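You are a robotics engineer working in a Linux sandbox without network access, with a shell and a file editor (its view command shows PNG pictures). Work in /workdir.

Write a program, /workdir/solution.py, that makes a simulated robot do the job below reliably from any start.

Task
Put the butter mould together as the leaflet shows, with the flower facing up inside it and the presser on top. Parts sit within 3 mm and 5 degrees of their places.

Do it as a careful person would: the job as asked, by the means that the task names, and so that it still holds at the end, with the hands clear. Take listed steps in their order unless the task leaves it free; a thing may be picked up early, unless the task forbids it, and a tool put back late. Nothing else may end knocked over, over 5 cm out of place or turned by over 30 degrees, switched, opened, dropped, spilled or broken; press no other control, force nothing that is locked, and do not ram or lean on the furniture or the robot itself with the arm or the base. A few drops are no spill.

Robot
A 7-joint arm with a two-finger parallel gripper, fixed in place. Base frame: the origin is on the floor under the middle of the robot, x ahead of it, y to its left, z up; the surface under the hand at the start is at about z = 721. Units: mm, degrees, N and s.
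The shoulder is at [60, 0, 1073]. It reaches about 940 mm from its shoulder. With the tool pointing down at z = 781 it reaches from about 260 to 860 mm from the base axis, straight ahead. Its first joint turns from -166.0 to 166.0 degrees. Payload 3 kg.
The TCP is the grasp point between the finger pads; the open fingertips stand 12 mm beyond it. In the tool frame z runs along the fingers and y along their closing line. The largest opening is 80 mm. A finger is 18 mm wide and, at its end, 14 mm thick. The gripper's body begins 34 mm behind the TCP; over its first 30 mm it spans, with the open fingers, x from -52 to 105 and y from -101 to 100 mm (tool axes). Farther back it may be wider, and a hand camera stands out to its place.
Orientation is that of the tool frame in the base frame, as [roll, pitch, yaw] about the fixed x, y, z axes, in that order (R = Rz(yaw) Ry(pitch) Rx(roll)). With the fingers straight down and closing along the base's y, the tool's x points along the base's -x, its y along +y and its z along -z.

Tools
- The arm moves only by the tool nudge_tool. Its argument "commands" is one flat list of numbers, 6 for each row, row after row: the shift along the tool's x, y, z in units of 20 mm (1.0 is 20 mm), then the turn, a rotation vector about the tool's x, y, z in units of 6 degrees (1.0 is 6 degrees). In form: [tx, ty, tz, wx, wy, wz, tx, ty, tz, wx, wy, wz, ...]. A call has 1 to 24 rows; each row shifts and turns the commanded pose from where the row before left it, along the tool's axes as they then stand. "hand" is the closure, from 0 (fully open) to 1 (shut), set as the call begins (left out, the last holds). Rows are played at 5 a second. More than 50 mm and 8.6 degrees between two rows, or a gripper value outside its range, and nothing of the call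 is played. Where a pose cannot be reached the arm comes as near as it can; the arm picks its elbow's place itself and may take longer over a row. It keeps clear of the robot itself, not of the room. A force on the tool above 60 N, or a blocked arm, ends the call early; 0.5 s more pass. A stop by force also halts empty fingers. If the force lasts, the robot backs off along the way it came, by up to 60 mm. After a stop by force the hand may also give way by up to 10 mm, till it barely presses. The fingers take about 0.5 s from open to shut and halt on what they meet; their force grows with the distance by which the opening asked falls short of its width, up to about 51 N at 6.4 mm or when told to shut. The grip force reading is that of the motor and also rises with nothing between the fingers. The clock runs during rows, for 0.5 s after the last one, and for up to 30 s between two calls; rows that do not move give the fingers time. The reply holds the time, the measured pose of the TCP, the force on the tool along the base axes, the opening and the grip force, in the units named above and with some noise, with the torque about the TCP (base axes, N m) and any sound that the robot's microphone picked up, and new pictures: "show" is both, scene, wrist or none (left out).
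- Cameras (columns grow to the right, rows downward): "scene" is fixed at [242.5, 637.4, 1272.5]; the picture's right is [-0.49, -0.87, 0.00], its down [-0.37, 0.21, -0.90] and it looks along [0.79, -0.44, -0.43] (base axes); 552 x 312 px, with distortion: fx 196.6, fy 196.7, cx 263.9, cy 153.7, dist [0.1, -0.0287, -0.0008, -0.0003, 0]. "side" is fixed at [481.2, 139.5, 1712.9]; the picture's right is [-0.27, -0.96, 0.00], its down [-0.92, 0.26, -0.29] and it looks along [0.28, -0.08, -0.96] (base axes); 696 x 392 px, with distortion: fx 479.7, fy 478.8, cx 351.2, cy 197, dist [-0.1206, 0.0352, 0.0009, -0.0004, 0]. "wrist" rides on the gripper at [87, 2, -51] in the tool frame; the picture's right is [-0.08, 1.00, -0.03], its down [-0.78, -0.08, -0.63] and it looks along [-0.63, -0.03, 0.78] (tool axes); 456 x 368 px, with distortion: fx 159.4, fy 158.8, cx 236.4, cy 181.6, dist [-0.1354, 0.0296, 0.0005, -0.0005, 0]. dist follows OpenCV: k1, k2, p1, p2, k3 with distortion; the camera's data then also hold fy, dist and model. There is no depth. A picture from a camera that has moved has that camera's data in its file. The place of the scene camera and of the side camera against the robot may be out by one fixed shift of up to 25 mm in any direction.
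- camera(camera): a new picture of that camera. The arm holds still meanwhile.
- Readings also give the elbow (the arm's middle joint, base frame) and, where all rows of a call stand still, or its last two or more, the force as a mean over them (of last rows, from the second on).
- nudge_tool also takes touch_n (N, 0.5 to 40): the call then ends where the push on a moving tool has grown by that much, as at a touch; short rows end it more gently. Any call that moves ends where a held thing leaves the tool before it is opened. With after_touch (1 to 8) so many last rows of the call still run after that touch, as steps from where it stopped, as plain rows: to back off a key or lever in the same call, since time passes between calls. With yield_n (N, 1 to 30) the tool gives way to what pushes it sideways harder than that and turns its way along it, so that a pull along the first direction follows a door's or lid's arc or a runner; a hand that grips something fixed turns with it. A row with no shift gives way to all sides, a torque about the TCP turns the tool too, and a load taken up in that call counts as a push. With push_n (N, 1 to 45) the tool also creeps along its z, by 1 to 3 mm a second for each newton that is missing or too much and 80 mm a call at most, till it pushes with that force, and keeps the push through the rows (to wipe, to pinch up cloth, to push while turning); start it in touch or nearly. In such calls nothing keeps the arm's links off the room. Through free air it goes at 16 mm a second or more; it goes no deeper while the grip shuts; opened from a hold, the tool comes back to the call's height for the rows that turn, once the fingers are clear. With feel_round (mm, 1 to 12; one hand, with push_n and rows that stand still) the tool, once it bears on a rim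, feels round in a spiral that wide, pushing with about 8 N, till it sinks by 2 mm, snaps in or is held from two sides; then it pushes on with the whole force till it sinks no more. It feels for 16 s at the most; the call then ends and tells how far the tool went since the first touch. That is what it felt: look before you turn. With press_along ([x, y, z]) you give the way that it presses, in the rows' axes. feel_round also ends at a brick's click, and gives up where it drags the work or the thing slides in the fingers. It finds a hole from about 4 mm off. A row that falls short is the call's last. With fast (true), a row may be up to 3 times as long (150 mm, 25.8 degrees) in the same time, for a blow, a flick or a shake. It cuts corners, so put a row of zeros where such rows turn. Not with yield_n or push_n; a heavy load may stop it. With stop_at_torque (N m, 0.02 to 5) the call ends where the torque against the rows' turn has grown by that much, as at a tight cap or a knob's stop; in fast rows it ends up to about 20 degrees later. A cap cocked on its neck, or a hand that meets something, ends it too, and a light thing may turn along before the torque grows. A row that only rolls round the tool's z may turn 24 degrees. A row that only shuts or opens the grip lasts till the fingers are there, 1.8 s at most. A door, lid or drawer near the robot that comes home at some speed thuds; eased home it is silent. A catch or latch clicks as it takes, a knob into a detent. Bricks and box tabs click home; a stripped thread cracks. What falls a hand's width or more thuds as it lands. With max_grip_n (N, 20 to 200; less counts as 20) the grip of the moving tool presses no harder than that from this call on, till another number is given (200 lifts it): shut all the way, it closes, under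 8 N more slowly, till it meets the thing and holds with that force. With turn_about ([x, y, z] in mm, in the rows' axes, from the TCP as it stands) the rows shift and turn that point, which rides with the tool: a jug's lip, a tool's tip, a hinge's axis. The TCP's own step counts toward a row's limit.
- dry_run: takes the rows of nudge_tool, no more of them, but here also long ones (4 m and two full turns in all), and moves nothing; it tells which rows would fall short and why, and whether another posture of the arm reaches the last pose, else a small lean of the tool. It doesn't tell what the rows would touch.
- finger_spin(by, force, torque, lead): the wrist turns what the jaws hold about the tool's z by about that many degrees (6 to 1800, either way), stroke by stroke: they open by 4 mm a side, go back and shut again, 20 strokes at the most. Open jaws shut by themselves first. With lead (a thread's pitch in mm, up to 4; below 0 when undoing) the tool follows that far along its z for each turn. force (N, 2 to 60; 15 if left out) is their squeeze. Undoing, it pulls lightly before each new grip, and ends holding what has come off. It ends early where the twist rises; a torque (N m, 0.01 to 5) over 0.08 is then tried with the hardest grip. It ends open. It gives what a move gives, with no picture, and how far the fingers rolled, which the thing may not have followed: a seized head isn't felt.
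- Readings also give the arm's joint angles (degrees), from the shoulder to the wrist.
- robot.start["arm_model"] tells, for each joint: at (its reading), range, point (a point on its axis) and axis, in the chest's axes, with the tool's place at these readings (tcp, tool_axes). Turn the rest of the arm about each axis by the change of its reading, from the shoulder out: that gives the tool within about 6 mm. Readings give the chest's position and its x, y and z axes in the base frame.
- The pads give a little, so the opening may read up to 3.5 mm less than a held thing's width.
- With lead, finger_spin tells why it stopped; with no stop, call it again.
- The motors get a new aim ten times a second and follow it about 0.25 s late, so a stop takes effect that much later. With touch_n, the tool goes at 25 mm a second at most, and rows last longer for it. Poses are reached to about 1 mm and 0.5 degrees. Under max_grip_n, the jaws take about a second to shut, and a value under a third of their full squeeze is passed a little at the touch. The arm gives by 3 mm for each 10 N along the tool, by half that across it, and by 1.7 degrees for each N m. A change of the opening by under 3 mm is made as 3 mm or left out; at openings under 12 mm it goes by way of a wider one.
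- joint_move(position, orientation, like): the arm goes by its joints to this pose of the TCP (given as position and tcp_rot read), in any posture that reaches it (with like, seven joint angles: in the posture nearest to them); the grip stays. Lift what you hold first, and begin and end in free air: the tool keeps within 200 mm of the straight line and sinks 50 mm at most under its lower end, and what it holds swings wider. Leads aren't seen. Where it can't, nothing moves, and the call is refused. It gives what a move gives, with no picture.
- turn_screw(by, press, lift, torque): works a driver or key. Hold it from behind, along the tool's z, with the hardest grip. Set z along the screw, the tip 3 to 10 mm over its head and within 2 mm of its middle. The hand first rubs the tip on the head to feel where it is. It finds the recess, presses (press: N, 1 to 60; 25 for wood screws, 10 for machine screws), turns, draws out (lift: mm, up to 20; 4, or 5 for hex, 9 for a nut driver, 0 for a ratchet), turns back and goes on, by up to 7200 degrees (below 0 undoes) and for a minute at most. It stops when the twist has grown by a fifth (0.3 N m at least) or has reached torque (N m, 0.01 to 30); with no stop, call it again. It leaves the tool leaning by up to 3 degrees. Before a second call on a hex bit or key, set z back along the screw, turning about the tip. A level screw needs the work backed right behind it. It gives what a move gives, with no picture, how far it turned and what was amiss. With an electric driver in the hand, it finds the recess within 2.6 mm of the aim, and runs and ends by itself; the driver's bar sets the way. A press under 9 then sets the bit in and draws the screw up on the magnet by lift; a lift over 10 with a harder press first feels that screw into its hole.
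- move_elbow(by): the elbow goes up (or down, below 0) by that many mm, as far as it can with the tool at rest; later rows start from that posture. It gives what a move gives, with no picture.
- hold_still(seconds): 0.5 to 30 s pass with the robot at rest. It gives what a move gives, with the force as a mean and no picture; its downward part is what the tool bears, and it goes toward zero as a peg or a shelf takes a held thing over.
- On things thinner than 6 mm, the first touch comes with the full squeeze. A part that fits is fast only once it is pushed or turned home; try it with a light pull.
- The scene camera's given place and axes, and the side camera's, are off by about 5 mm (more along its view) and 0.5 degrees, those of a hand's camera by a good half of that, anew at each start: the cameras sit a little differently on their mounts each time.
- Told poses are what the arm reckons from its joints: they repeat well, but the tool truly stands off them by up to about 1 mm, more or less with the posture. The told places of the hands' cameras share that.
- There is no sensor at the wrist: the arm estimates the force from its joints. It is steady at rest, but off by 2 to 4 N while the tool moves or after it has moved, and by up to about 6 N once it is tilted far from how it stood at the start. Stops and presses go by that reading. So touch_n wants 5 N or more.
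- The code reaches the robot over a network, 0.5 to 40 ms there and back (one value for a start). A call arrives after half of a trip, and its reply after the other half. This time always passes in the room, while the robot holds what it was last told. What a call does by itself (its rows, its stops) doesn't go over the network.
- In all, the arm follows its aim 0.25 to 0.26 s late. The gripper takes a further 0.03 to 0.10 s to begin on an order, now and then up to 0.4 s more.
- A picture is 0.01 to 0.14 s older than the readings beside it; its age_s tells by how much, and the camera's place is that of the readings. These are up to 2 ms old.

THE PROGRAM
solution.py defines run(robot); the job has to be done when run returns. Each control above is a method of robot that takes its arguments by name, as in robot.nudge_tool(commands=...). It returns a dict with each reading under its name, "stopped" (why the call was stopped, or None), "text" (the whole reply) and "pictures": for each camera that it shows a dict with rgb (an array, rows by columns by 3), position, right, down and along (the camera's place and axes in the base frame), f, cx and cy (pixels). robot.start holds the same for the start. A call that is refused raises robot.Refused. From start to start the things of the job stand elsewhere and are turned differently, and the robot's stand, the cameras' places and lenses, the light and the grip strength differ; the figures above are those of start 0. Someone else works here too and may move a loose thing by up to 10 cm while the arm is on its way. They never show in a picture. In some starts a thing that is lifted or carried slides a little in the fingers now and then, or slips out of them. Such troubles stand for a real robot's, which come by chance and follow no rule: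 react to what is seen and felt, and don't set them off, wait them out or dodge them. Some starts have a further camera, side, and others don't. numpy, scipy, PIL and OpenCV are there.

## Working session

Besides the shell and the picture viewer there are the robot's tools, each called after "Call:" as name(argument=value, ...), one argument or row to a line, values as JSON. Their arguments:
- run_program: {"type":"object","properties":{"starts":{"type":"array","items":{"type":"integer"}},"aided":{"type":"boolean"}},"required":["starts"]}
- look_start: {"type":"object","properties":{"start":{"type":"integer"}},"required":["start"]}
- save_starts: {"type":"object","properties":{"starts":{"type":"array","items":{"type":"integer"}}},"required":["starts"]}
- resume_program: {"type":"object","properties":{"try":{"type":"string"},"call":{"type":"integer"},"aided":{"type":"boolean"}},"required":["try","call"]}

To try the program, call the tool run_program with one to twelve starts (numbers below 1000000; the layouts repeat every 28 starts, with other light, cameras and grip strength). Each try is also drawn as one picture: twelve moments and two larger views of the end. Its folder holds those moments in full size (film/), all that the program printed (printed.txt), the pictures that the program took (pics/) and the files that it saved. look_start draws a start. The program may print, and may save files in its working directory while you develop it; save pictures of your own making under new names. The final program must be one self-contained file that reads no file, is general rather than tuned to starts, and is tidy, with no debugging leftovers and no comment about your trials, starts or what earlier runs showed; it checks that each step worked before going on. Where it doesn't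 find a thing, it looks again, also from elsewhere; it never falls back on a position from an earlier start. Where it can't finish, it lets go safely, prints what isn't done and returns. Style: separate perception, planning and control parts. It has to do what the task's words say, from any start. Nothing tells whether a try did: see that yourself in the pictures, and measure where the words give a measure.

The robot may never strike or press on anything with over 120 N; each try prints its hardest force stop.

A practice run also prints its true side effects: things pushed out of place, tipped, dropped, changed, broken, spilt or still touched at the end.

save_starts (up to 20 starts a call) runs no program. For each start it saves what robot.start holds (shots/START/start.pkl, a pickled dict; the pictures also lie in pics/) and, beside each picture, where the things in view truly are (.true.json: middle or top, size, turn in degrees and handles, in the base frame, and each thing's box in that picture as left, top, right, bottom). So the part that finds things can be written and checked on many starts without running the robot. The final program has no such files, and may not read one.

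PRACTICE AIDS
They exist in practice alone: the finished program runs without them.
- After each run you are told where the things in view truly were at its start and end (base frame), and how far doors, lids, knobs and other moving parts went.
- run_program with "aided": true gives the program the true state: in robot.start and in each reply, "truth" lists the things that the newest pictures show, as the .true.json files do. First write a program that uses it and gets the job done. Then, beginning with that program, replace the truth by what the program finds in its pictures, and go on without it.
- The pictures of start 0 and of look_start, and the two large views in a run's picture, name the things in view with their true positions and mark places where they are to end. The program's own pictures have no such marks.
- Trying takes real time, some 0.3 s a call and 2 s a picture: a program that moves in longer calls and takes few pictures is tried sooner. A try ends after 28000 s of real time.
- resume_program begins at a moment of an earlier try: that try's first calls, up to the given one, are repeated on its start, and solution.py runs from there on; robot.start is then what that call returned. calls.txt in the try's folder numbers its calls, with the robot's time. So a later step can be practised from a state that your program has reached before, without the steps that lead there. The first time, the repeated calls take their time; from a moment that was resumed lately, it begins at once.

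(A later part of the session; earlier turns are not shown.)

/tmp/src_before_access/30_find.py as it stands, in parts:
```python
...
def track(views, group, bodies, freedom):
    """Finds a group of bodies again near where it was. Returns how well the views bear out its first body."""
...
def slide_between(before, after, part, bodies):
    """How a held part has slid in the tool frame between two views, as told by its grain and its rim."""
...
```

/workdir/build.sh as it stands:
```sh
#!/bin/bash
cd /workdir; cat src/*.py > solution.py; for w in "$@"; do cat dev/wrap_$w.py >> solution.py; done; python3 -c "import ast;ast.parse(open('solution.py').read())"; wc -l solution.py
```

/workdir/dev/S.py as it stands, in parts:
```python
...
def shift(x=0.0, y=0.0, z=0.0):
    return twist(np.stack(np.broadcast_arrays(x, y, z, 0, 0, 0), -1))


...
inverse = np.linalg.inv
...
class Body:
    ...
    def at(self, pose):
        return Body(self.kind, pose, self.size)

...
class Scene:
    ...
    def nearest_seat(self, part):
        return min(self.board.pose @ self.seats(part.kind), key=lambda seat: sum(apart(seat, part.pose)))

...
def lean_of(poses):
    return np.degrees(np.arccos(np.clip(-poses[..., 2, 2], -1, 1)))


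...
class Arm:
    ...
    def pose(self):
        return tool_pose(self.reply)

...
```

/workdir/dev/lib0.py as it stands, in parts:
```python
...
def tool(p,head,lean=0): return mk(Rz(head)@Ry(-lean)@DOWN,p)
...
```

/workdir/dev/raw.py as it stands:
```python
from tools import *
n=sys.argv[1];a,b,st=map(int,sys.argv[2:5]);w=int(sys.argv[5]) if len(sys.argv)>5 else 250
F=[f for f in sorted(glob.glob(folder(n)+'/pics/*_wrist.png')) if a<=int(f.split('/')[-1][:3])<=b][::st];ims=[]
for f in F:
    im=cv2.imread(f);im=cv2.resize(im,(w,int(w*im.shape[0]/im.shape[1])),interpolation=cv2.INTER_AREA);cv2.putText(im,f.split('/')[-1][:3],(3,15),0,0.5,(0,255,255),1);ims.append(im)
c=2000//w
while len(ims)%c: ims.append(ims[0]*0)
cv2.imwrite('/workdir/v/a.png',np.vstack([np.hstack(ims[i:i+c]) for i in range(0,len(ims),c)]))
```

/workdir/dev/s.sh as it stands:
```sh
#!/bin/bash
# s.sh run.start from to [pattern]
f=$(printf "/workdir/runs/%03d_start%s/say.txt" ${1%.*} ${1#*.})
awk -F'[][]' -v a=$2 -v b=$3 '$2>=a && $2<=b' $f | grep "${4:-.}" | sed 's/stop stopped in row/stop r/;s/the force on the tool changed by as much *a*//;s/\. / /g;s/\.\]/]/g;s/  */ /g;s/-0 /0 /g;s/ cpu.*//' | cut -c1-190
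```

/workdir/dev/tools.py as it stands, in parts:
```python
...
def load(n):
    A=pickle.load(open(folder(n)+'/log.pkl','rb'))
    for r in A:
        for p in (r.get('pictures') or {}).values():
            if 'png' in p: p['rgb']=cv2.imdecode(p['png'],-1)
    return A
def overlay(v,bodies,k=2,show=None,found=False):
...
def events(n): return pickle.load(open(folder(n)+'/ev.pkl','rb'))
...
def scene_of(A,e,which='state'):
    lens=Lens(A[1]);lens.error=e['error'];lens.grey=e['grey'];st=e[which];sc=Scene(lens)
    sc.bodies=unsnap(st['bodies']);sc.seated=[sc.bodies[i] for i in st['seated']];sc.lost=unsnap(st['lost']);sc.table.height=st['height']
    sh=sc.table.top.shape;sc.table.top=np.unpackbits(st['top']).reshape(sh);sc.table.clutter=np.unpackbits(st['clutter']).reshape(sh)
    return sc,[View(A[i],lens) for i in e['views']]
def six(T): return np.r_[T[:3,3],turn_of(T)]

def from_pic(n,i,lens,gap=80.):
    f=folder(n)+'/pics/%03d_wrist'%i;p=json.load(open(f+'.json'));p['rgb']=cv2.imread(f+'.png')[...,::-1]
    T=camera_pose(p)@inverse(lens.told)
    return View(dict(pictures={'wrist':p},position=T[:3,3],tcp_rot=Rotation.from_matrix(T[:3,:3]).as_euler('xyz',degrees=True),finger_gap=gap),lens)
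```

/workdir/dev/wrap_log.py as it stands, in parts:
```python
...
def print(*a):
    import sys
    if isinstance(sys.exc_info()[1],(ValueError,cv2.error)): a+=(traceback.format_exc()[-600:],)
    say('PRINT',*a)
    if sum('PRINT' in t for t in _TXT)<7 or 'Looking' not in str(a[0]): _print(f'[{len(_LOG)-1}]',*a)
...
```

View /workdir/v/a.png

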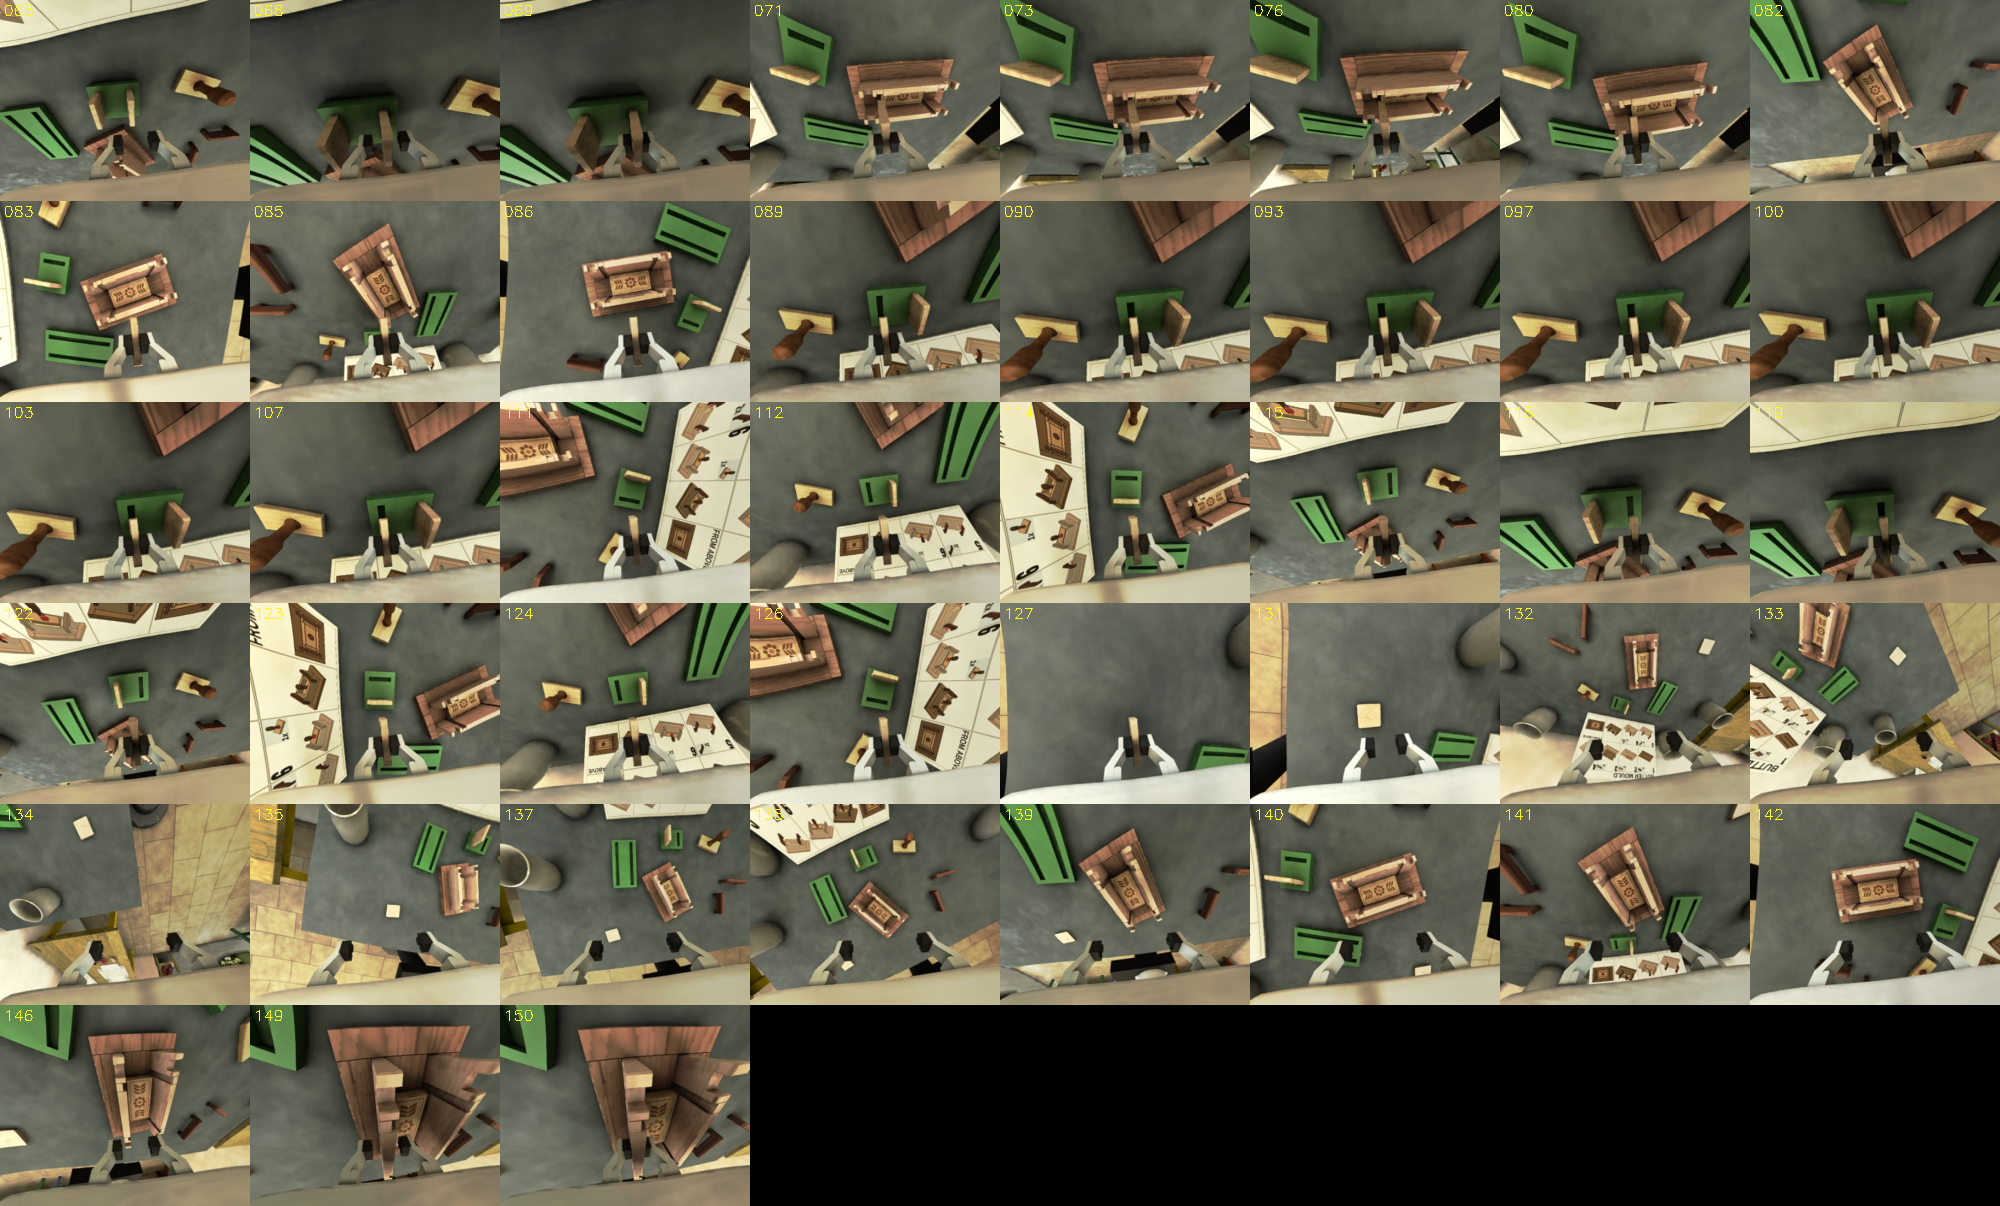

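```bash
cd /workdir; ./build.sh log; cat src/30_find.py | sed -n '/^def slide_between/,/^def [a-z_]*(.*$/p' | head -70; grep -n "^def \|^class " src/20_view.py src/30_find.py
```

```text
1951 solution.py
def slide_between(before, after, part, bodies):
    """How a held part has slid in the tool frame between two views, as told by its grain and its rim."""
    lens, depth, finder = before.lens, before.depth([part]), Finder([after], part, bodies)
    own = depth < before.depth(finder.others)
    inside = np.argwhere(cv2.erode(own.astype(np.uint8), np.ones((5, 5)), borderValue=0))
    if len(inside) < 100:
        return np.eye(4)
    at = tuple(thinned(inside, 2000).T)
    points, grain = apply(lens.mount, lens.rays[at] * depth[at][:, None]), before.grain[at]
    down = across(-before.tool[2, :3] - after.tool[2, :3], Y)

    def slides(rows):
        """The poses for rows of a drop, a drift and a swing about the pads."""
        return shift(*(rows[:, :2] @ [down, np.cross(Y, down)] + 4 * Z).T) @ turn(rows[:, 2:] * Y) @ shift(z=-4)

    def likeness(rows):
        seen = sample(after.grain, lens.project(apply(inverse(lens.mount) @ slides(rows), points))[0])
        match = dot(seen, grain).sum(1) / np.sqrt(dot(seen, seen).sum(1) * dot(grain, grain).sum() + 1e-9)
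        return match + finder.rate(after.tool @ slides(rows) @ part.pose) - np.abs(rows) @ (0.005, 0.02, 0.008)

    best = np.zeros(3)
    for rows in (grid(np.arange(22), [0], steps(30, 1.5)), grid(steps(1.5, 0.5), steps(2, 0.5), steps(2, 0.5))):
        scores = in_batches(likeness, best + rows, 100)
        best = best + rows[scores.argmax()]
    return slides(best[None])[0] if scores.max() > likeness(np.zeros((1, 3)))[0] + 0.25 else np.eye(4)


def on_face(views, body, others, points, normal):
src/20_view.py:9:def tool_pose(reply):
src/20_view.py:15:def camera_pose(picture):
src/20_view.py:22:def sample(image, pixels):
src/20_view.py:30:class Lens:
src/20_view.py:70:class View:
src/20_view.py:146:class Outline:
src/20_view.py:207:def effect(frame, points, slopes):
src/20_view.py:213:def trust(outline, misses, reach):
src/20_view.py:218:def fit(views, group, bodies, freedom, reaches=(4, 3, 2, 1.5, 1.5)):
src/20_view.py:245:def calibrate(views, bodies, reaches):
src/20_view.py:277:def edges_seen(views, body, bodies):
src/20_view.py:291:def support(views, body, bodies):
src/20_view.py:297:def in_sight(views, body, bodies, share=0.12):
src/30_find.py:3:class Relief:
src/30_find.py:38:class Table:
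src/30_find.py:92:class Finder:
src/30_find.py:194:def carry(group, pose):
src/30_find.py:201:def track(views, group, bodies, freedom):
src/30_find.py:216:def slide_between(before, after, part, bodies):
src/30_find.py:243:def on_face(views, body, others, points, normal):
src/30_find.py:251:def flower_sign(views, plate, others):
src/30_find.py:259:def marking(views, end, others):
```

Call:
run_program(
  starts=[209],
  aided=true,
)

```text
start 209: the program ran to its end; ended at 392 s after 154 calls; force stops 0; side effects: none; picture: runs/025_start209/film.png
truly, at the start (base frame, mm): mould board middle [585.0, 44.0, 722.0], turned 16.0 degrees; mould side middle [726.0, 190.0, 749.0], turned 173.0 degrees; mould end middle [778.0, -21.0, 744.0], turned -100.0 degrees; mould yoke middle [500.0, -186.0, 731.0], turned -91.0 degrees; mould side middle [733.0, 248.0, 749.0], turned -7.0 degrees; mould end middle [789.0, 35.0, 744.0], turned -100.0 degrees; mould yoke middle [589.0, -262.0, 731.0], turned 168.0 degrees; flower plate middle [779.0, -281.0, 719.0], turned -108.0 degrees; butter presser middle [699.0, -214.0, 751.0], turned -115.0 degrees; long drying stand middle [729.0, 219.0, 720.0], turned -7.0 degrees; short drying stand middle [784.0, 7.0, 720.0], turned 80.0 degrees; stoneware butter crock middle [728.0, 539.0, 782.0], turned -95.0 degrees
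truly, at the end (base frame, mm): mould board middle [585.0, 44.0, 722.0], turned 16.0 degrees; mould side middle [594.0, 16.0, 754.0], turned 17.0 degrees; mould end middle [636.0, 59.0, 759.0], turned -164.0 degrees; mould yoke middle [655.0, 65.0, 779.0], turned -164.0 degrees; mould side middle [577.0, 73.0, 754.0], turned -163.0 degrees; mould end middle [535.0, 29.0, 759.0], turned 17.0 degrees; mould yoke middle [517.0, 24.0, 779.0], turned -164.0 degrees; flower plate middle [585.0, 45.0, 740.0], turned 17.0 degrees; butter presser middle [585.0, 43.0, 787.0], turned -163.0 degrees; short drying stand middle [783.0, 7.0, 720.0], turned 79.0 degrees; long drying stand middle [729.0, 219.0, 720.0], turned -7.0 degrees; butter mould leaflet middle [1012.0, 41.0, 847.0], turned -93.0 degrees
[82] Looking again: the yoke has slipped out of the fingers.
calls 155 cpu 61
```

```bash
cd /workdir; dev/s.sh 25.209 46 62; sed -n '/^def carry/,/^def slide_between/p' src/30_find.py; sed -n '/^def fit/,/^def calibrate/p' src/20_view.py; cd dev; cat > f209.py <<'EOF'
from tools import *
A=load('25.209');E=events('25.209')
e=[x for x in E if x['what']=='plan'][3];sc,_=scene_of(A,e);lens=sc.lens
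V={i:from_pic('24.209',i,lens,g) for i,g in ((65,30),(68,30),(69,9.6),(71,9.6),(73,9.6),(76,9.6),(80,9.6),(89,9.6),(90,9.6))}
p=sc.bodies[e['part']];ims=[]
print(p.kind,six(p.pose))
for i in (65,68):
    a=p.pose;q=sc.track([V[i]],p);print(i,q,six(inverse(a)@p.pose),six(inverse(p.pose)@V[i].tool),lean_of(V[i].tool));ims.append(overlay(V[i],sc.bodies))
p.pose=inverse(V[69].tool)@p.pose;p.pose=shift(y=-p.pose[1,3])@p.pose;p.held=True;g=p.pose
ims.append(overlay(V[69],sc.bodies))
for i in (71,73,76,80,90):
    p.pose=g;s=slide_between(V[69],V[i],p,sc.bodies);p.pose=s@g
    b=sc.board;a=b.pose;q=sc.track([V[i]],b)
    w=p.at(V[i].tool@p.pose)
    print(i,'slide',six(s),'board',q,six(inverse(a)@b.pose),'off',six(inverse(sc.nearest_seat(w))@w.pose));ims.append(overlay(V[i],sc.bodies))
ims=[im[170:700,220:720,::-1] for im in ims]
cv2.imwrite('/workdir/v/a.png',np.vstack([np.hstack(ims[:4]),np.hstack(ims[4:8])]))
EOF
python3 f209.py
```

```text
[47] track board 1 0.90 [ 0.3 -0.1 0 0 0 0 ]
[47] track side 1 0.90 [ 0.1 -0.3 0.3 0 -0.2 -0.1]
[48] MOVE end [778 -21 744] up [0 0 1] grip [ 0 0 14] [0 1 0] lean 0 0 open 30 [ 639 0 44 -171] [ 499 0 26 -100] to board [ 0 0 1]
[49] track end 1 0.91 [-0.3 0.4 0 0.4 0 0.1]
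[51] track end 1 0.83 [-1.2 0.2 0 -0.2 0 -0.2]
[54] track board 1 0.72 [ 0.1 -0.1 0 0 0 0.1]
[55] track board 1 0.70 [-0.2 0.3 0 0 0 -0.1]
[57] stop r 22: [635.8, 59.5, 790.0] [-0.8, -1.0, 1.4] 8.50
[58] track board 1 0.72 [ 0 0 0 0 0 0.1]
[60] let go end [-0.1 -0.1 -0.5 0 0.2 0 ] [ 14 32 -8 120 9 28 -106]
[62] track board 1 0.70 [ 0.3 -0.3 0 0 0 0.1]
[62] track end 1 0.88 [0 0 0 0 0 0]
def carry(group, pose):
    """Moves a group of bodies as one, so that the first has this pose."""
    change = pose @ inverse(group[0].pose)
    for body in group:
        body.pose = change @ body.pose


def track(views, group, bodies, freedom):
    """Finds a group of bodies again near where it was. Returns how well the views bear out its first body."""
    first = group[0]
    finder, results = Finder(views, first, bodies), []
    for guess, bonus in ((first.pose, 0.04), (finder.improve(first.pose, 1.5 * np.array(freedom), (4, 3, 2, 1.2), 300), 0)):
        if not results or max(apart(guess, results[0][2])) > 1.5:
            carry(group, guess)
            fit(views, group, bodies, freedom)
            quality = finder.quality(first.pose)
            results.append((quality + bonus, quality, first.pose))
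    _, quality, pose = max(results, key=lambda result: result[0])
    carry(group, pose)
    return quality


def slide_between(before, after, part, bodies):
def fit(views, group, bodies, freedom, reaches=(4, 3, 2, 1.5, 1.5)):
    """Moves a group of bodies as one until its edges lie on those in the views.

    freedom says how far the first body may be off: three shifts and three turns.
    """
    total, outlines, stale = np.zeros(6), [], True
    prior, pivot = np.diag(1 / np.square(freedom)), levelling(group[0].pose)
    for reach in reaches:
        if stale:
            outlines, drawn = [Outline(v, b, bodies) for v in views for b in group], total.copy()
            outlines = [o for o in outlines if len(o.points)]
        for outline in outlines:
            outline.measure(reach)
        for _ in range(2):
            normal, pull = prior.copy(), -prior @ total
            for outline in outlines:
                rows, misses = effect(group[0].pose @ pivot, *outline.slopes()), outline.misses()
                weighted = rows.T * trust(outline, misses, reach)
                normal, pull = normal + weighted @ rows, pull + weighted @ misses
            step = np.linalg.solve(normal, pull)
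            frame = group[0].pose @ pivot
            for body in group:
                body.pose = frame @ twist(step) @ inverse(frame) @ body.pose
            total += step
        stale = np.abs(total - drawn).max() > 1


def calibrate(views, bodies, reaches):
end [777.72 -20.83 744.5    0.02   0.21 169.68]
65 0.9221209328684861 [-0.56  0.49 -0.02  0.48  0.   -0.45] [   1.08    0.59   79.4     0.72 -179.66    0.98] 0.3386603860808782
68 0.8353058701060316 [-0.81  0.24 -0.01 -0.34  0.    0.4 ] [   1.47   -0.45   13.7    -0.7  -179.76   -0.35] 0.5642989422862643
71 slide [-0.86  0.   10.01  0.    5.    0.  ] board 0.7522265146116804 [-0.5  -0.46 -0.    0.    0.   -0.23] off [-1.04 -0.13 74.4  -0.1   4.63  0.29]
73 slide [-0.19  0.   12.05  0.    9.5   0.  ] board 0.7332911543265328 [ 0.17 -0.08 -0.    0.    0.    0.03] off [-1.44 -0.21 57.01 -0.46  4.51  0.33]
76 slide [ 0.38  0.   11.51  0.    9.    0.  ] board 0.7632742337429457 [ 0.07 -0.03  0.01  0.    0.    0.04] off [-1.14 -0.01 60.19 -0.29 -1.47  0.41]
80 slide [0. 0. 0. 0. 0. 0.] board 0.7844923889662982 [ -2.4  -10.69   0.14   0.01   0.01   3.81] off [-13.61   3.42  64.    -0.18  -0.07  -3.49]
90 slide [0. 0. 0. 0. 0. 0.] board 0.7599090380645608 [-0.94 -0.4  -0.    0.   -0.   -0.08] off [137.97 103.64   4.52  -0.06  -0.21  60.06]
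```

View /workdir/v/a.png

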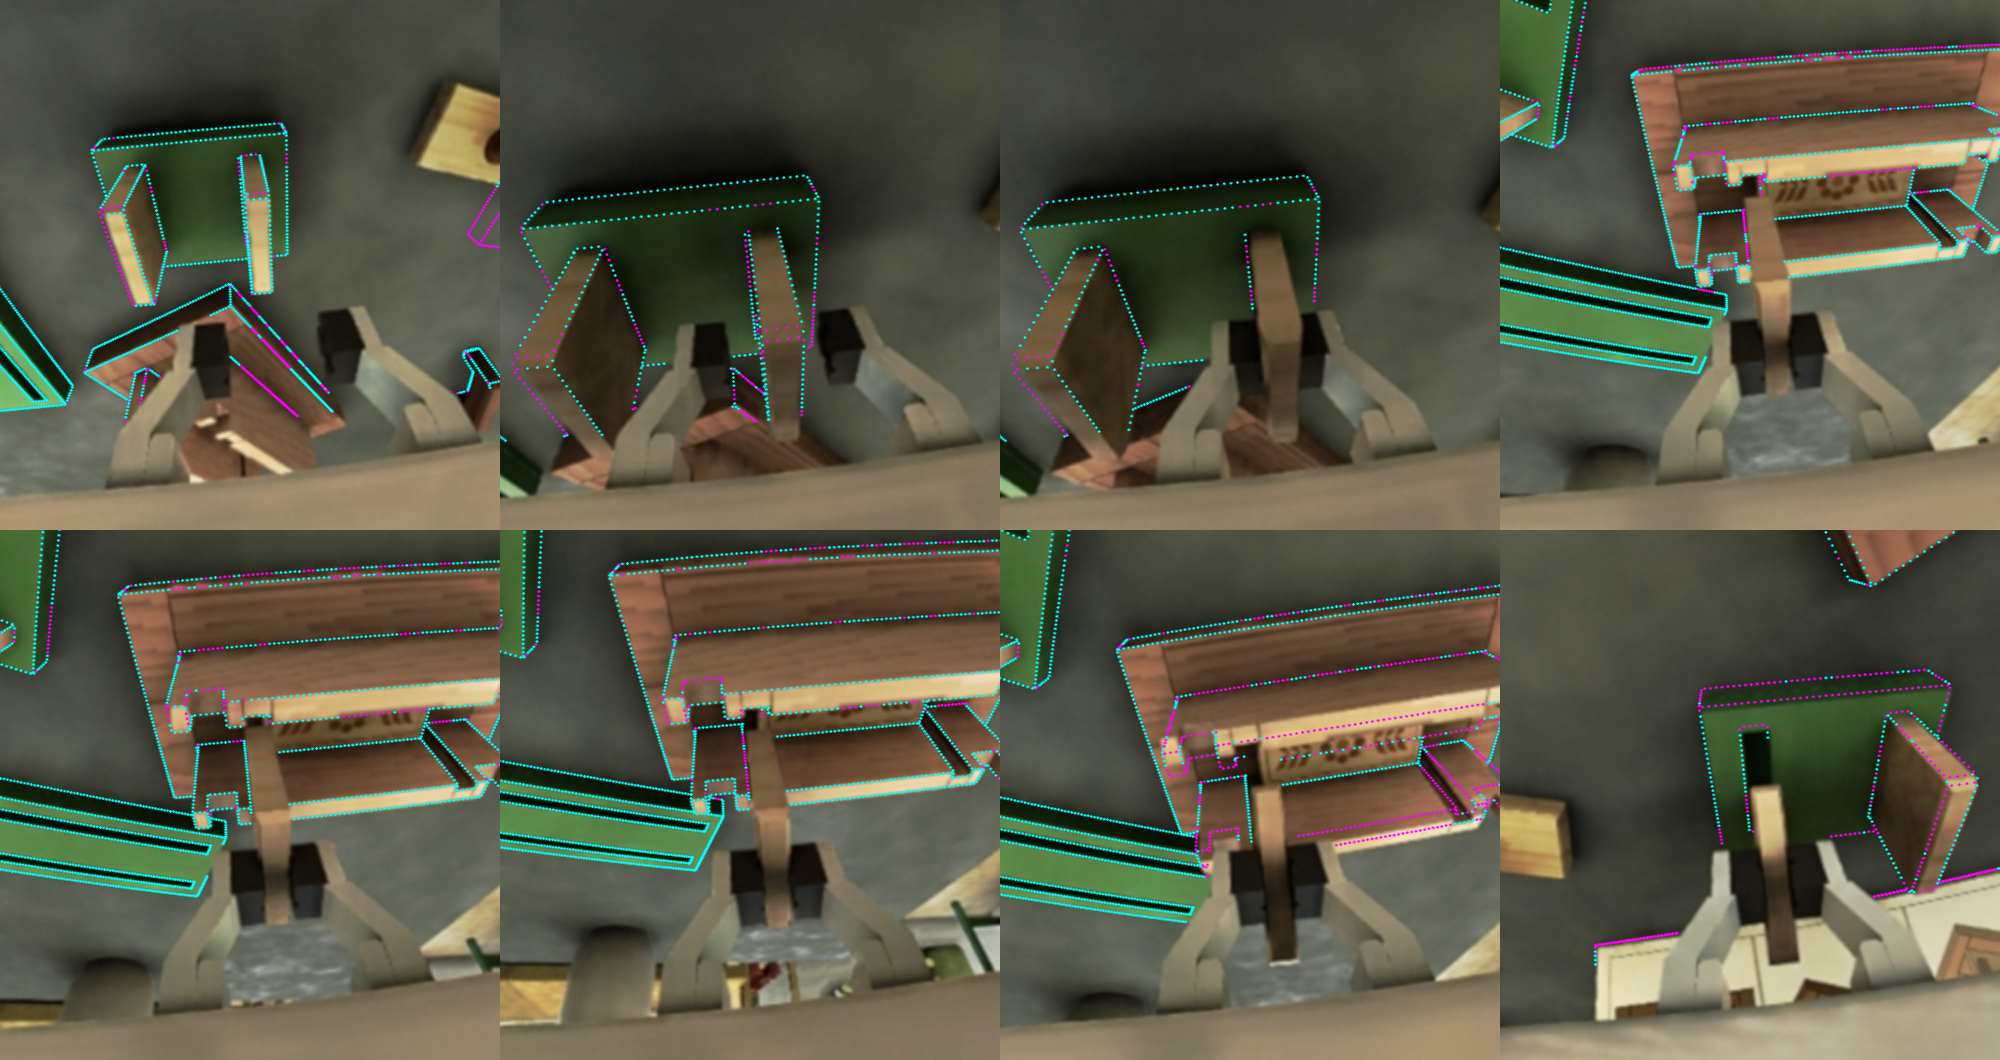

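```bash
cd /workdir/dev; python3 raw.py 24.209 150 420 2 200; cat sl3.py | head -60
```

```text
from tools import *
import inspect
src=inspect.getsource(S.slide_between).replace("    best = np.zeros(3)","    return slides,likeness\n    best=0")
exec(src,S.__dict__)
for n,i,j in (('10.15',61,63),('10.15',61,64),('9.15',106,108),('8.13',18,20),('12.25',123,125),('12.25',144,146),('10.12',72,74),('10.12',72,75),('8.12',44,47),('12.25',109,112)):
    A,E=load(n),events(n)
    e=[e for e in E if e['what']=='grip' and e['views'][0]==i][0]
    (v,),B=restore(A,e);p=B[e['group'][0]];w=View(A[j],v.lens);slides,like=S.slide_between(v,w,p,B)
    o=[b for b in B if b is not p]
    rows=grid(np.arange(22),[0],steps(30,1.5));sc=in_batches(like,rows,100)
    f=Finder([w],p.at(w.tool@p.pose),o)
    rt=f.rate(w.tool@slides(rows)@p.pose)
    print(n,i,j)
    left=np.ones(len(rows),bool);c=[0*rows[0]]
    for _ in range(5):
        k=np.where(left,sc,-9).argmax();left&=np.abs(rows-rows[k]).max(1)>3;c.append(rows[k])
    c.append(rows[np.where(rows[:,2]==0,sc,-9).argmax()]);c.append(rows[rt.argmax()]);c.append(rows[(rt+sc).argmax()])
    for r in c:
        P=w.tool@slides(r[None])[0]@p.pose
        print('   ',r,'%.2f rate %.2f agree %.2f'%(like(r[None])[0],f.rate(P[None])[0],agreement([w],p.at(P),o)))
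```

View /workdir/v/a.png

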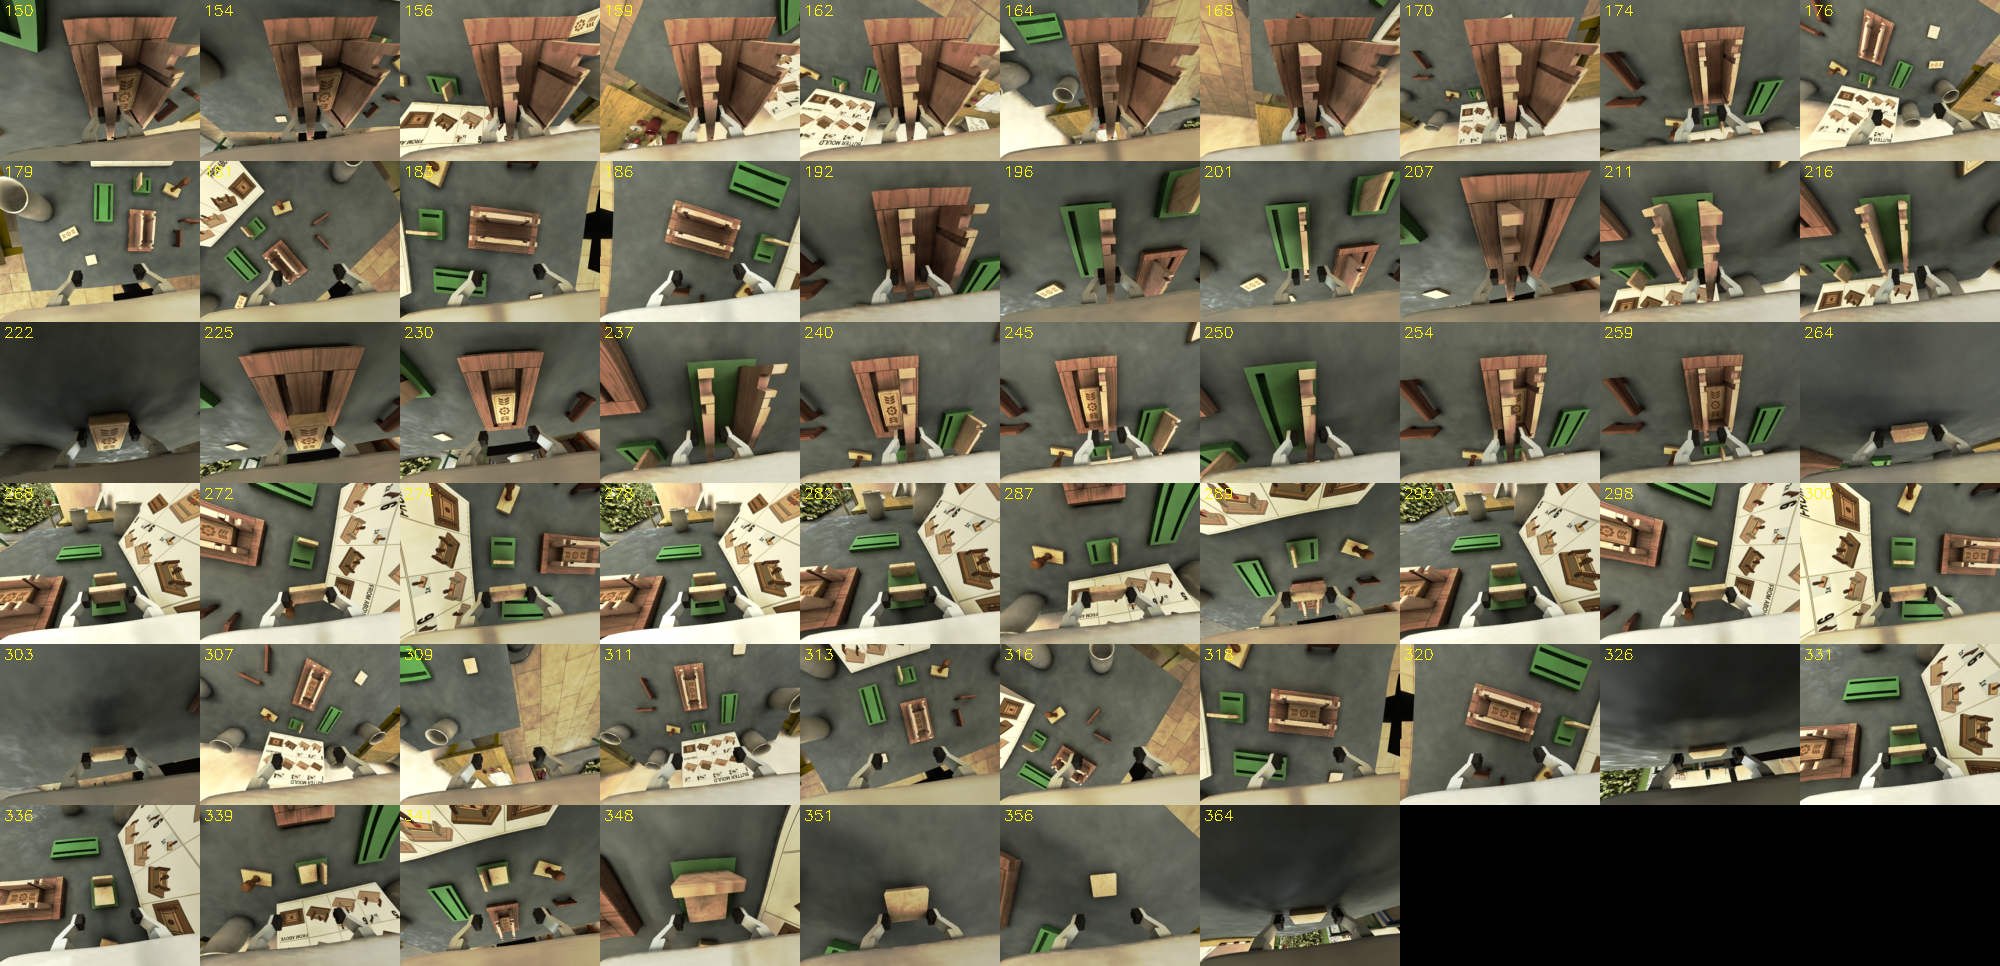

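```bash
cd /workdir; sed -n '/^class Lens/,/^def effect/p' src/20_view.py; sed -n '/^def edges_seen/,$p' src/20_view.py; sed -n '/^class Finder/,/    def scatter/p' src/30_find.py; sed -n '/^def on_face/,$p' src/30_find.py
```

```text
class Lens:
    """The wrist camera: its optics, its told place on the tool, and how far it truly sits from that."""

    def __init__(self, reply):
        picture = reply["pictures"]["wrist"]
        self.focal = np.array([picture["f"], picture.get("fy", picture["f"])])
        self.centre = np.array([picture["cx"], picture["cy"]])
        self.distortion = np.asarray(picture.get("dist", np.zeros(5)), float)
        self.extent = np.array(picture["rgb"].shape[1::-1])
        self.told = inverse(tool_pose(reply)) @ camera_pose(picture)
        self.error, self.grey = np.eye(4), None
        pixels = np.reshape(np.meshgrid(*map(np.arange, self.extent)), (2, -1))
        flat = np.zeros(pixels.shape)
        for _ in range(50):
            flat = np.clip(flat + 0.5 * (pixels - self._distort(flat)) / self.focal[:, None], -3, 3)
        self.rays = unit(np.vstack([flat, np.ones(flat.shape[1])]).T).reshape(*self.extent[::-1], 3)
        solved = np.hypot(*(pixels - self._distort(flat))) < 0.5
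        self.widest = min(np.hypot(*flat)[solved].max(), 1.7)

    @property
    def mount(self):
        return self.told @ self.error

    def _distort(self, flat):
        k1, k2, p1, p2, k3 = self.distortion
        x, y = flat
        r = x * x + y * y
        gain = 1 + r * (k1 + r * (k2 + r * k3))
        bent = np.array([x * gain + 2 * p1 * x * y + p2 * (r + 2 * x * x), y * gain + 2 * p2 * x * y + p1 * (r + 2 * y * y)])
        return bent * self.focal[:, None] + self.centre[:, None]

    def project(self, points):
        """The pixels of points in the camera's frame, and which of them are in the picture."""
        x, y, z = points.reshape(-1, 3).T
        flat = np.clip(np.array([x, y]) / np.maximum(z, 1.0), -3, 3)
        pixels = self._distort(flat)
        inside = ((pixels > 2) & (pixels < self.extent[:, None] - 3)).all(0) & (z > 10) & ((flat ** 2).sum(0) < self.widest ** 2)
        return pixels.T.reshape(points.shape[:-1] + (2,)), inside.reshape(points.shape[:-1])


class View:
    """A wrist picture, with where the hand was."""

    def __init__(self, reply, lens):
        picture = reply["pictures"]["wrist"]
        self.lens, self.tool, self.told = lens, tool_pose(reply), camera_pose(picture)
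        self.rgb = cv2.GaussianBlur(np.asarray(picture["rgb"], np.float32), (0, 0), 0.5)
        self.hand = finger_solids(reply["finger_gap"]) + [PALM]

    @property
    def camera(self):
        return self.told @ self.lens.error

    @property
    def eye(self):
        return self.camera[:3, 3]

    def project(self, points):
        return self.lens.project(apply(inverse(self.camera), points))

    def free_way(self, points, bodies):
        """The share of the way to each point that is free of the hand and the bodies."""
        share = np.ones(len(points))
        eye, rays = self.eye, unit(points - self.eye)
        local = apply(inverse(self.tool), np.vstack([eye, points]))
        for solid in self.hand:
            share = np.minimum(share, solid.entry(local[0], local[1:]))
        for body in bodies:
            pose = self.tool @ body.pose if body.held else body.pose
            way = pose[:3, 3] - eye
            near = np.flatnonzero(way @ way - (rays @ way) ** 2 < body.half @ body.half)
            local = apply(inverse(pose), np.vstack([eye, points[near]])) / body.size
            for solid in body.shape.solids if len(near) else ():
                share[near] = np.minimum(share[near], solid.entry(local[0], local[1:]))
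        return share

    def shows(self, points, bodies):
        """Which of the points are in the picture, and behind neither the hand nor the bodies."""
        shown = self.project(points)[1]
        shown[shown] = self.free_way(points[shown], bodies) == 1
        return shown

    def depth(self, bodies):
        """A picture of how far it is to the hand or the nearest body."""
        rays = unit(self.lens.rays[1::3, 1::3]) * FAR
        share = self.free_way(apply(self.camera, rays.reshape(-1, 3)), bodies).reshape(rays.shape[:2])
        return np.kron(share * FAR, np.ones((3, 3))).astype(np.float32)

    @cached_property
    def tones(self):
        """Each pixel's brightness, red over green and green over blue: logarithms, against the table's."""
        red, green, blue = np.moveaxis(np.log((self.rgb + 6) / (self.lens.grey + 6)), -1, 0)
        return np.dstack([(red + green + blue) / 3, red - green, green - blue]).astype(np.float32)

    @cached_property
    def colours(self):
        """How much each pixel looks like WOOD, BROWN, GREEN and PAPER."""
        light, red, yellow = np.moveaxis(self.tones, -1, 0)
        tint, glare = np.abs(red) + np.abs(yellow), np.maximum(light - 0.3, 0)
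        return np.array([ramp(red + yellow + glare / 2, 0.21, 0.35) * ramp(red + glare / 2, -0.08, 0),
                         ramp(red, 0.12, 0.22) * ramp(light, 0.6, 0.3),
                         ramp(red, -0.02, -0.09) * ramp(yellow, 0.12, 0.28),
                         ramp(light, 0.15, 0.35) * ramp(tint, 0.5, 0.35)])

    @cached_property
    def masks(self):
        """A picture of the kit's colours, without grain and shading."""
        return np.dstack(self.colours[[WOOD, GREEN]] * 100 + 50).astype(np.float32)

    @cached_property
    def grain(self):
        """At each pixel, the way in which it gets brighter."""
        slope = np.dstack(np.gradient(cv2.GaussianBlur(np.log(self.rgb.mean(2) + 10), (0, 0), 0.7)))
        return slope / np.sqrt(dot(slope, slope) + 0.02 ** 2)[..., None]


class Outline:
    """The edges of a body that a view should show, and where the view does show them."""

    def __init__(self, view, body, bodies):
        self.view, self.body = view, body
        shape, pose = body.shape, body.pose
        to_eye = unit(apply(inverse(pose), view.eye) - shape.points * body.size)
        a, b = (to_eye * shape.normals_a).sum(1), (to_eye * shape.normals_b).sum(1)
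        sharp = (shape.normals_a * shape.normals_b).sum(1) < 0.75
        rim = a * b < 0
        index = np.flatnonzero(rim | (sharp & (a > 0)))
        proud = apply(pose, shape.points[index] * body.size + 0.1 * (shape.normals_a + shape.normals_b)[index])
        index = index[view.shows(proud, [body] + [o for o in bodies if o is not body])]
        self.points, self.rim = shape.points[index], rim[index]
        pixels = self.pixels()
        along = view.project(apply(pose, (self.points + shape.tangents[index]) * body.size))[0] - pixels
        self.normals = unit(along) @ np.array([[0.0, 1.0], [-1.0, 0.0]])
        self.worth = np.minimum(np.linalg.norm(along, axis=1), 1.5) * np.where(self.rim, 1.0, 0.5)
        self.worth *= self._distinctness(pixels, along)
        self.found, self.contrast = pixels, np.zeros(len(pixels))

    def _distinctness(self, pixels, along):
        """Less than 1 where another edge runs so close beside that the two blur into one."""
        if not len(pixels):
            return 1.0
        way = pixels[None] - pixels[:, None]
        aside = np.abs(np.einsum("ijk,ik->ij", way, self.normals))
        level = np.abs(np.einsum("ijk,ik->ij", way, unit(along))) < 1.3 * np.linalg.norm(along, axis=1)[:, None]
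        beside = level & (aside < 2.6) & (np.abs(self.normals @ self.normals.T) > 0.9)
        return 1 / (1 + (np.where(beside, aside, 0).max(1) / np.where(self.rim, 1.0, 0.4)) ** 2)

    def pixels(self):
        return self.view.project(apply(self.body.pose, self.points * self.body.size))[0]

    def measure(self, reach):
        """Looks across each edge, so many pixels far, for the likeliest step in colour; if far, for the rim alone."""
        pixels, offsets, coarse = self.pixels(), steps(reach + 1.5, 0.5), reach > 4
        line = pixels[:, None] + offsets[:, None] * self.normals[:, None]
        along = self.normals[:, None, ::-1] * (1, -1)
        colours = sum(sample(self.view.masks if coarse else self.view.rgb, line + k * along) for k in (-1, 0, 1)) / 3
        slope = np.linalg.norm(colours[:, 3:] - colours[:, :-3], axis=-1) / 1.5
        offsets = (offsets[3:] + offsets[:-3]) / 2
        contrast = slope / (np.linalg.norm(colours[:, 3:] + colours[:, :-3], axis=-1) / 2 + 40)
        peak = (slope[:, 1:-1] >= slope[:, :-2]) & (slope[:, 1:-1] > slope[:, 2:])
        merit = peak * np.minimum(contrast[:, 1:-1], 0.3) * np.exp(-(offsets[1:-1] / reach) ** 2)
        row, best = np.arange(len(pixels)), merit.argmax(1) + 1
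        before, here, after = slope[row, best - 1], slope[row, best], slope[row, best + 1]
        fine = np.clip(0.5 * (after - before) / (2 * here - before - after + 1e-6), -0.5, 0.5)
        self.found = pixels + (offsets[best] + 0.5 * fine)[:, None] * self.normals
        self.contrast = contrast[row, best] * peak[row, best - 1] * (self.rim if coarse else 1)

    def misses(self):
        return ((self.found - self.pixels()) * self.normals).sum(1)

    def slopes(self):
        """The edge points in the base frame, and by how many pixels each moves across its edge per mm."""
        points = apply(self.body.pose, self.points * self.body.size)
        moved = self.view.project(points[:, None] + 0.01 * np.eye(3))[0] - self.view.project(points)[0][:, None]
        return points, np.einsum("ijk,ik->ij", moved, self.normals) / 0.01


def effect(frame, points, slopes):
def edges_seen(views, body, bodies):
    """How much of a body's edges the views show where they should be, and how much is due in all."""
    seen = due = 0.0
    for view in views:
        outline = Outline(view, body, bodies)
        if len(outline.points):
            reach = np.clip(1.5 * view.lens.focal[0] / np.linalg.norm(view.eye - body.middle), 2, 4)
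            outline.measure(reach)
            worth = outline.worth * np.where(outline.rim, 1.0, 0.5)
            seen += worth @ ((np.abs(outline.misses()) < 0.6 * reach) & (outline.contrast > 0.045))
            due += worth.sum()
    return seen, due


def support(views, body, bodies):
    """By how much the edges that the views bear out outweigh those that they don't."""
    seen, due = edges_seen(views, body, bodies)
    return 2 * seen - due


def in_sight(views, body, bodies, share=0.12):
    """Whether this share of a body's surface should show in at least two of the views."""
    points = apply(body.pose, (body.shape.skin + 0.2 * body.shape.skin_normals) * body.size)
    return sum(view.shows(thinned(points, 300), bodies).mean() > share for view in views) >= min(2, len(views))
class Finder:
    """Makes, rates and improves guesses of a body's pose, by the colours in it and on both sides of its rim."""

    def __init__(self, views, body, bodies, least_rim=4):
        self.views, self.body, self.least_rim = views, body, least_rim
        self.others = [other for other in bodies if other is not body]
        self.depths = [view.depth(self.others) for view in views]
        self.random = np.random.default_rng(0)
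        self.probes = thinned(np.arange(len(body.shape.points)), 150)
        self.radius = np.linalg.norm(body.half)
        self.blur = np.clip(self.radius / 12, 4, 14)

    def tinge(self, points, colours):
        """How much the points have their colours, in the views where nothing known hides them.

        Green counts for more, as the stands are largely hidden by the parts in them.
        """
        total = count = 0.0
        for view, depth in zip(self.views, self.depths):
            pixels, shown = view.project(points)
            at = tuple((pixels * shown[:, None] + 0.5).astype(int).T[::-1])
            shown &= depth[at] > np.linalg.norm(points - view.eye, axis=1)
            total, count = total + shown * view.colours[(colours, *at)], count + shown
        return np.minimum(np.where(colours == GREEN, 2.5, 1) * total / (count + 0.2), 1)

    def scatter(self, relief, spots, ups, count):
def on_face(views, body, others, points, normal):
    """For each view that looks onto a face of a body: which of these points on it are shown, and their tones."""
    points, normal = apply(body.pose, points * body.size), body.pose[:3, :3] @ normal
    for view in views:
        if unit(view.eye - body.middle) @ normal > 0.3:
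            yield view.shows(points, others), sample(view.tones, view.project(points)[0])


def flower_sign(views, plate, others):
    """Above 0 if the views show the dark flower on the plate's top, below 0 if they show plain wood there."""
    points = grid(steps(44, 2), steps(20, 2), [8.2])
    inner, outer = (np.abs(points[:, :2]) < (34, 8)).all(1), (np.abs(points[:, :2]) > (41, 17)).any(1)
    return sum((tones[shown & outer].mean(0) - tones[shown & inner].mean(0)) @ (1, -1, -1) - 0.17
               for shown, tones in on_face(views, plate, others, points, Z) if min(shown[inner].mean(), shown[outer].mean()) > 0.4)


def marking(views, end, others):
    """The pattern of the wood that runs through an end from face to face, as a vector of length 1."""
    ticks = steps(22.5, 1.5)
    points = grid(ticks, [0], ticks)
    x, _, z = points.T
    shading, pattern = np.column_stack([x ** 0, x, z, x * x, x * z, z * z]), np.zeros(len(points))
    for normal in (Y, -Y):
        for shown, tones in on_face(views, end, others, points + 5.2 * normal, normal):
            shown = cv2.erode(shown.reshape(len(ticks), -1).astype(np.uint8), np.ones((7, 7))).ravel() > 0
            if shown.mean() > 0.2:
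                tint = tones @ (-0.3, 0.5, 1)
                tint -= shading @ np.linalg.lstsq(shading[shown], tint[shown], rcond=None)[0]
                pattern += shown * np.clip(tint / (tint[shown].std() + 1e-6), -2.5, 2.5)
    return unit(pattern)
```

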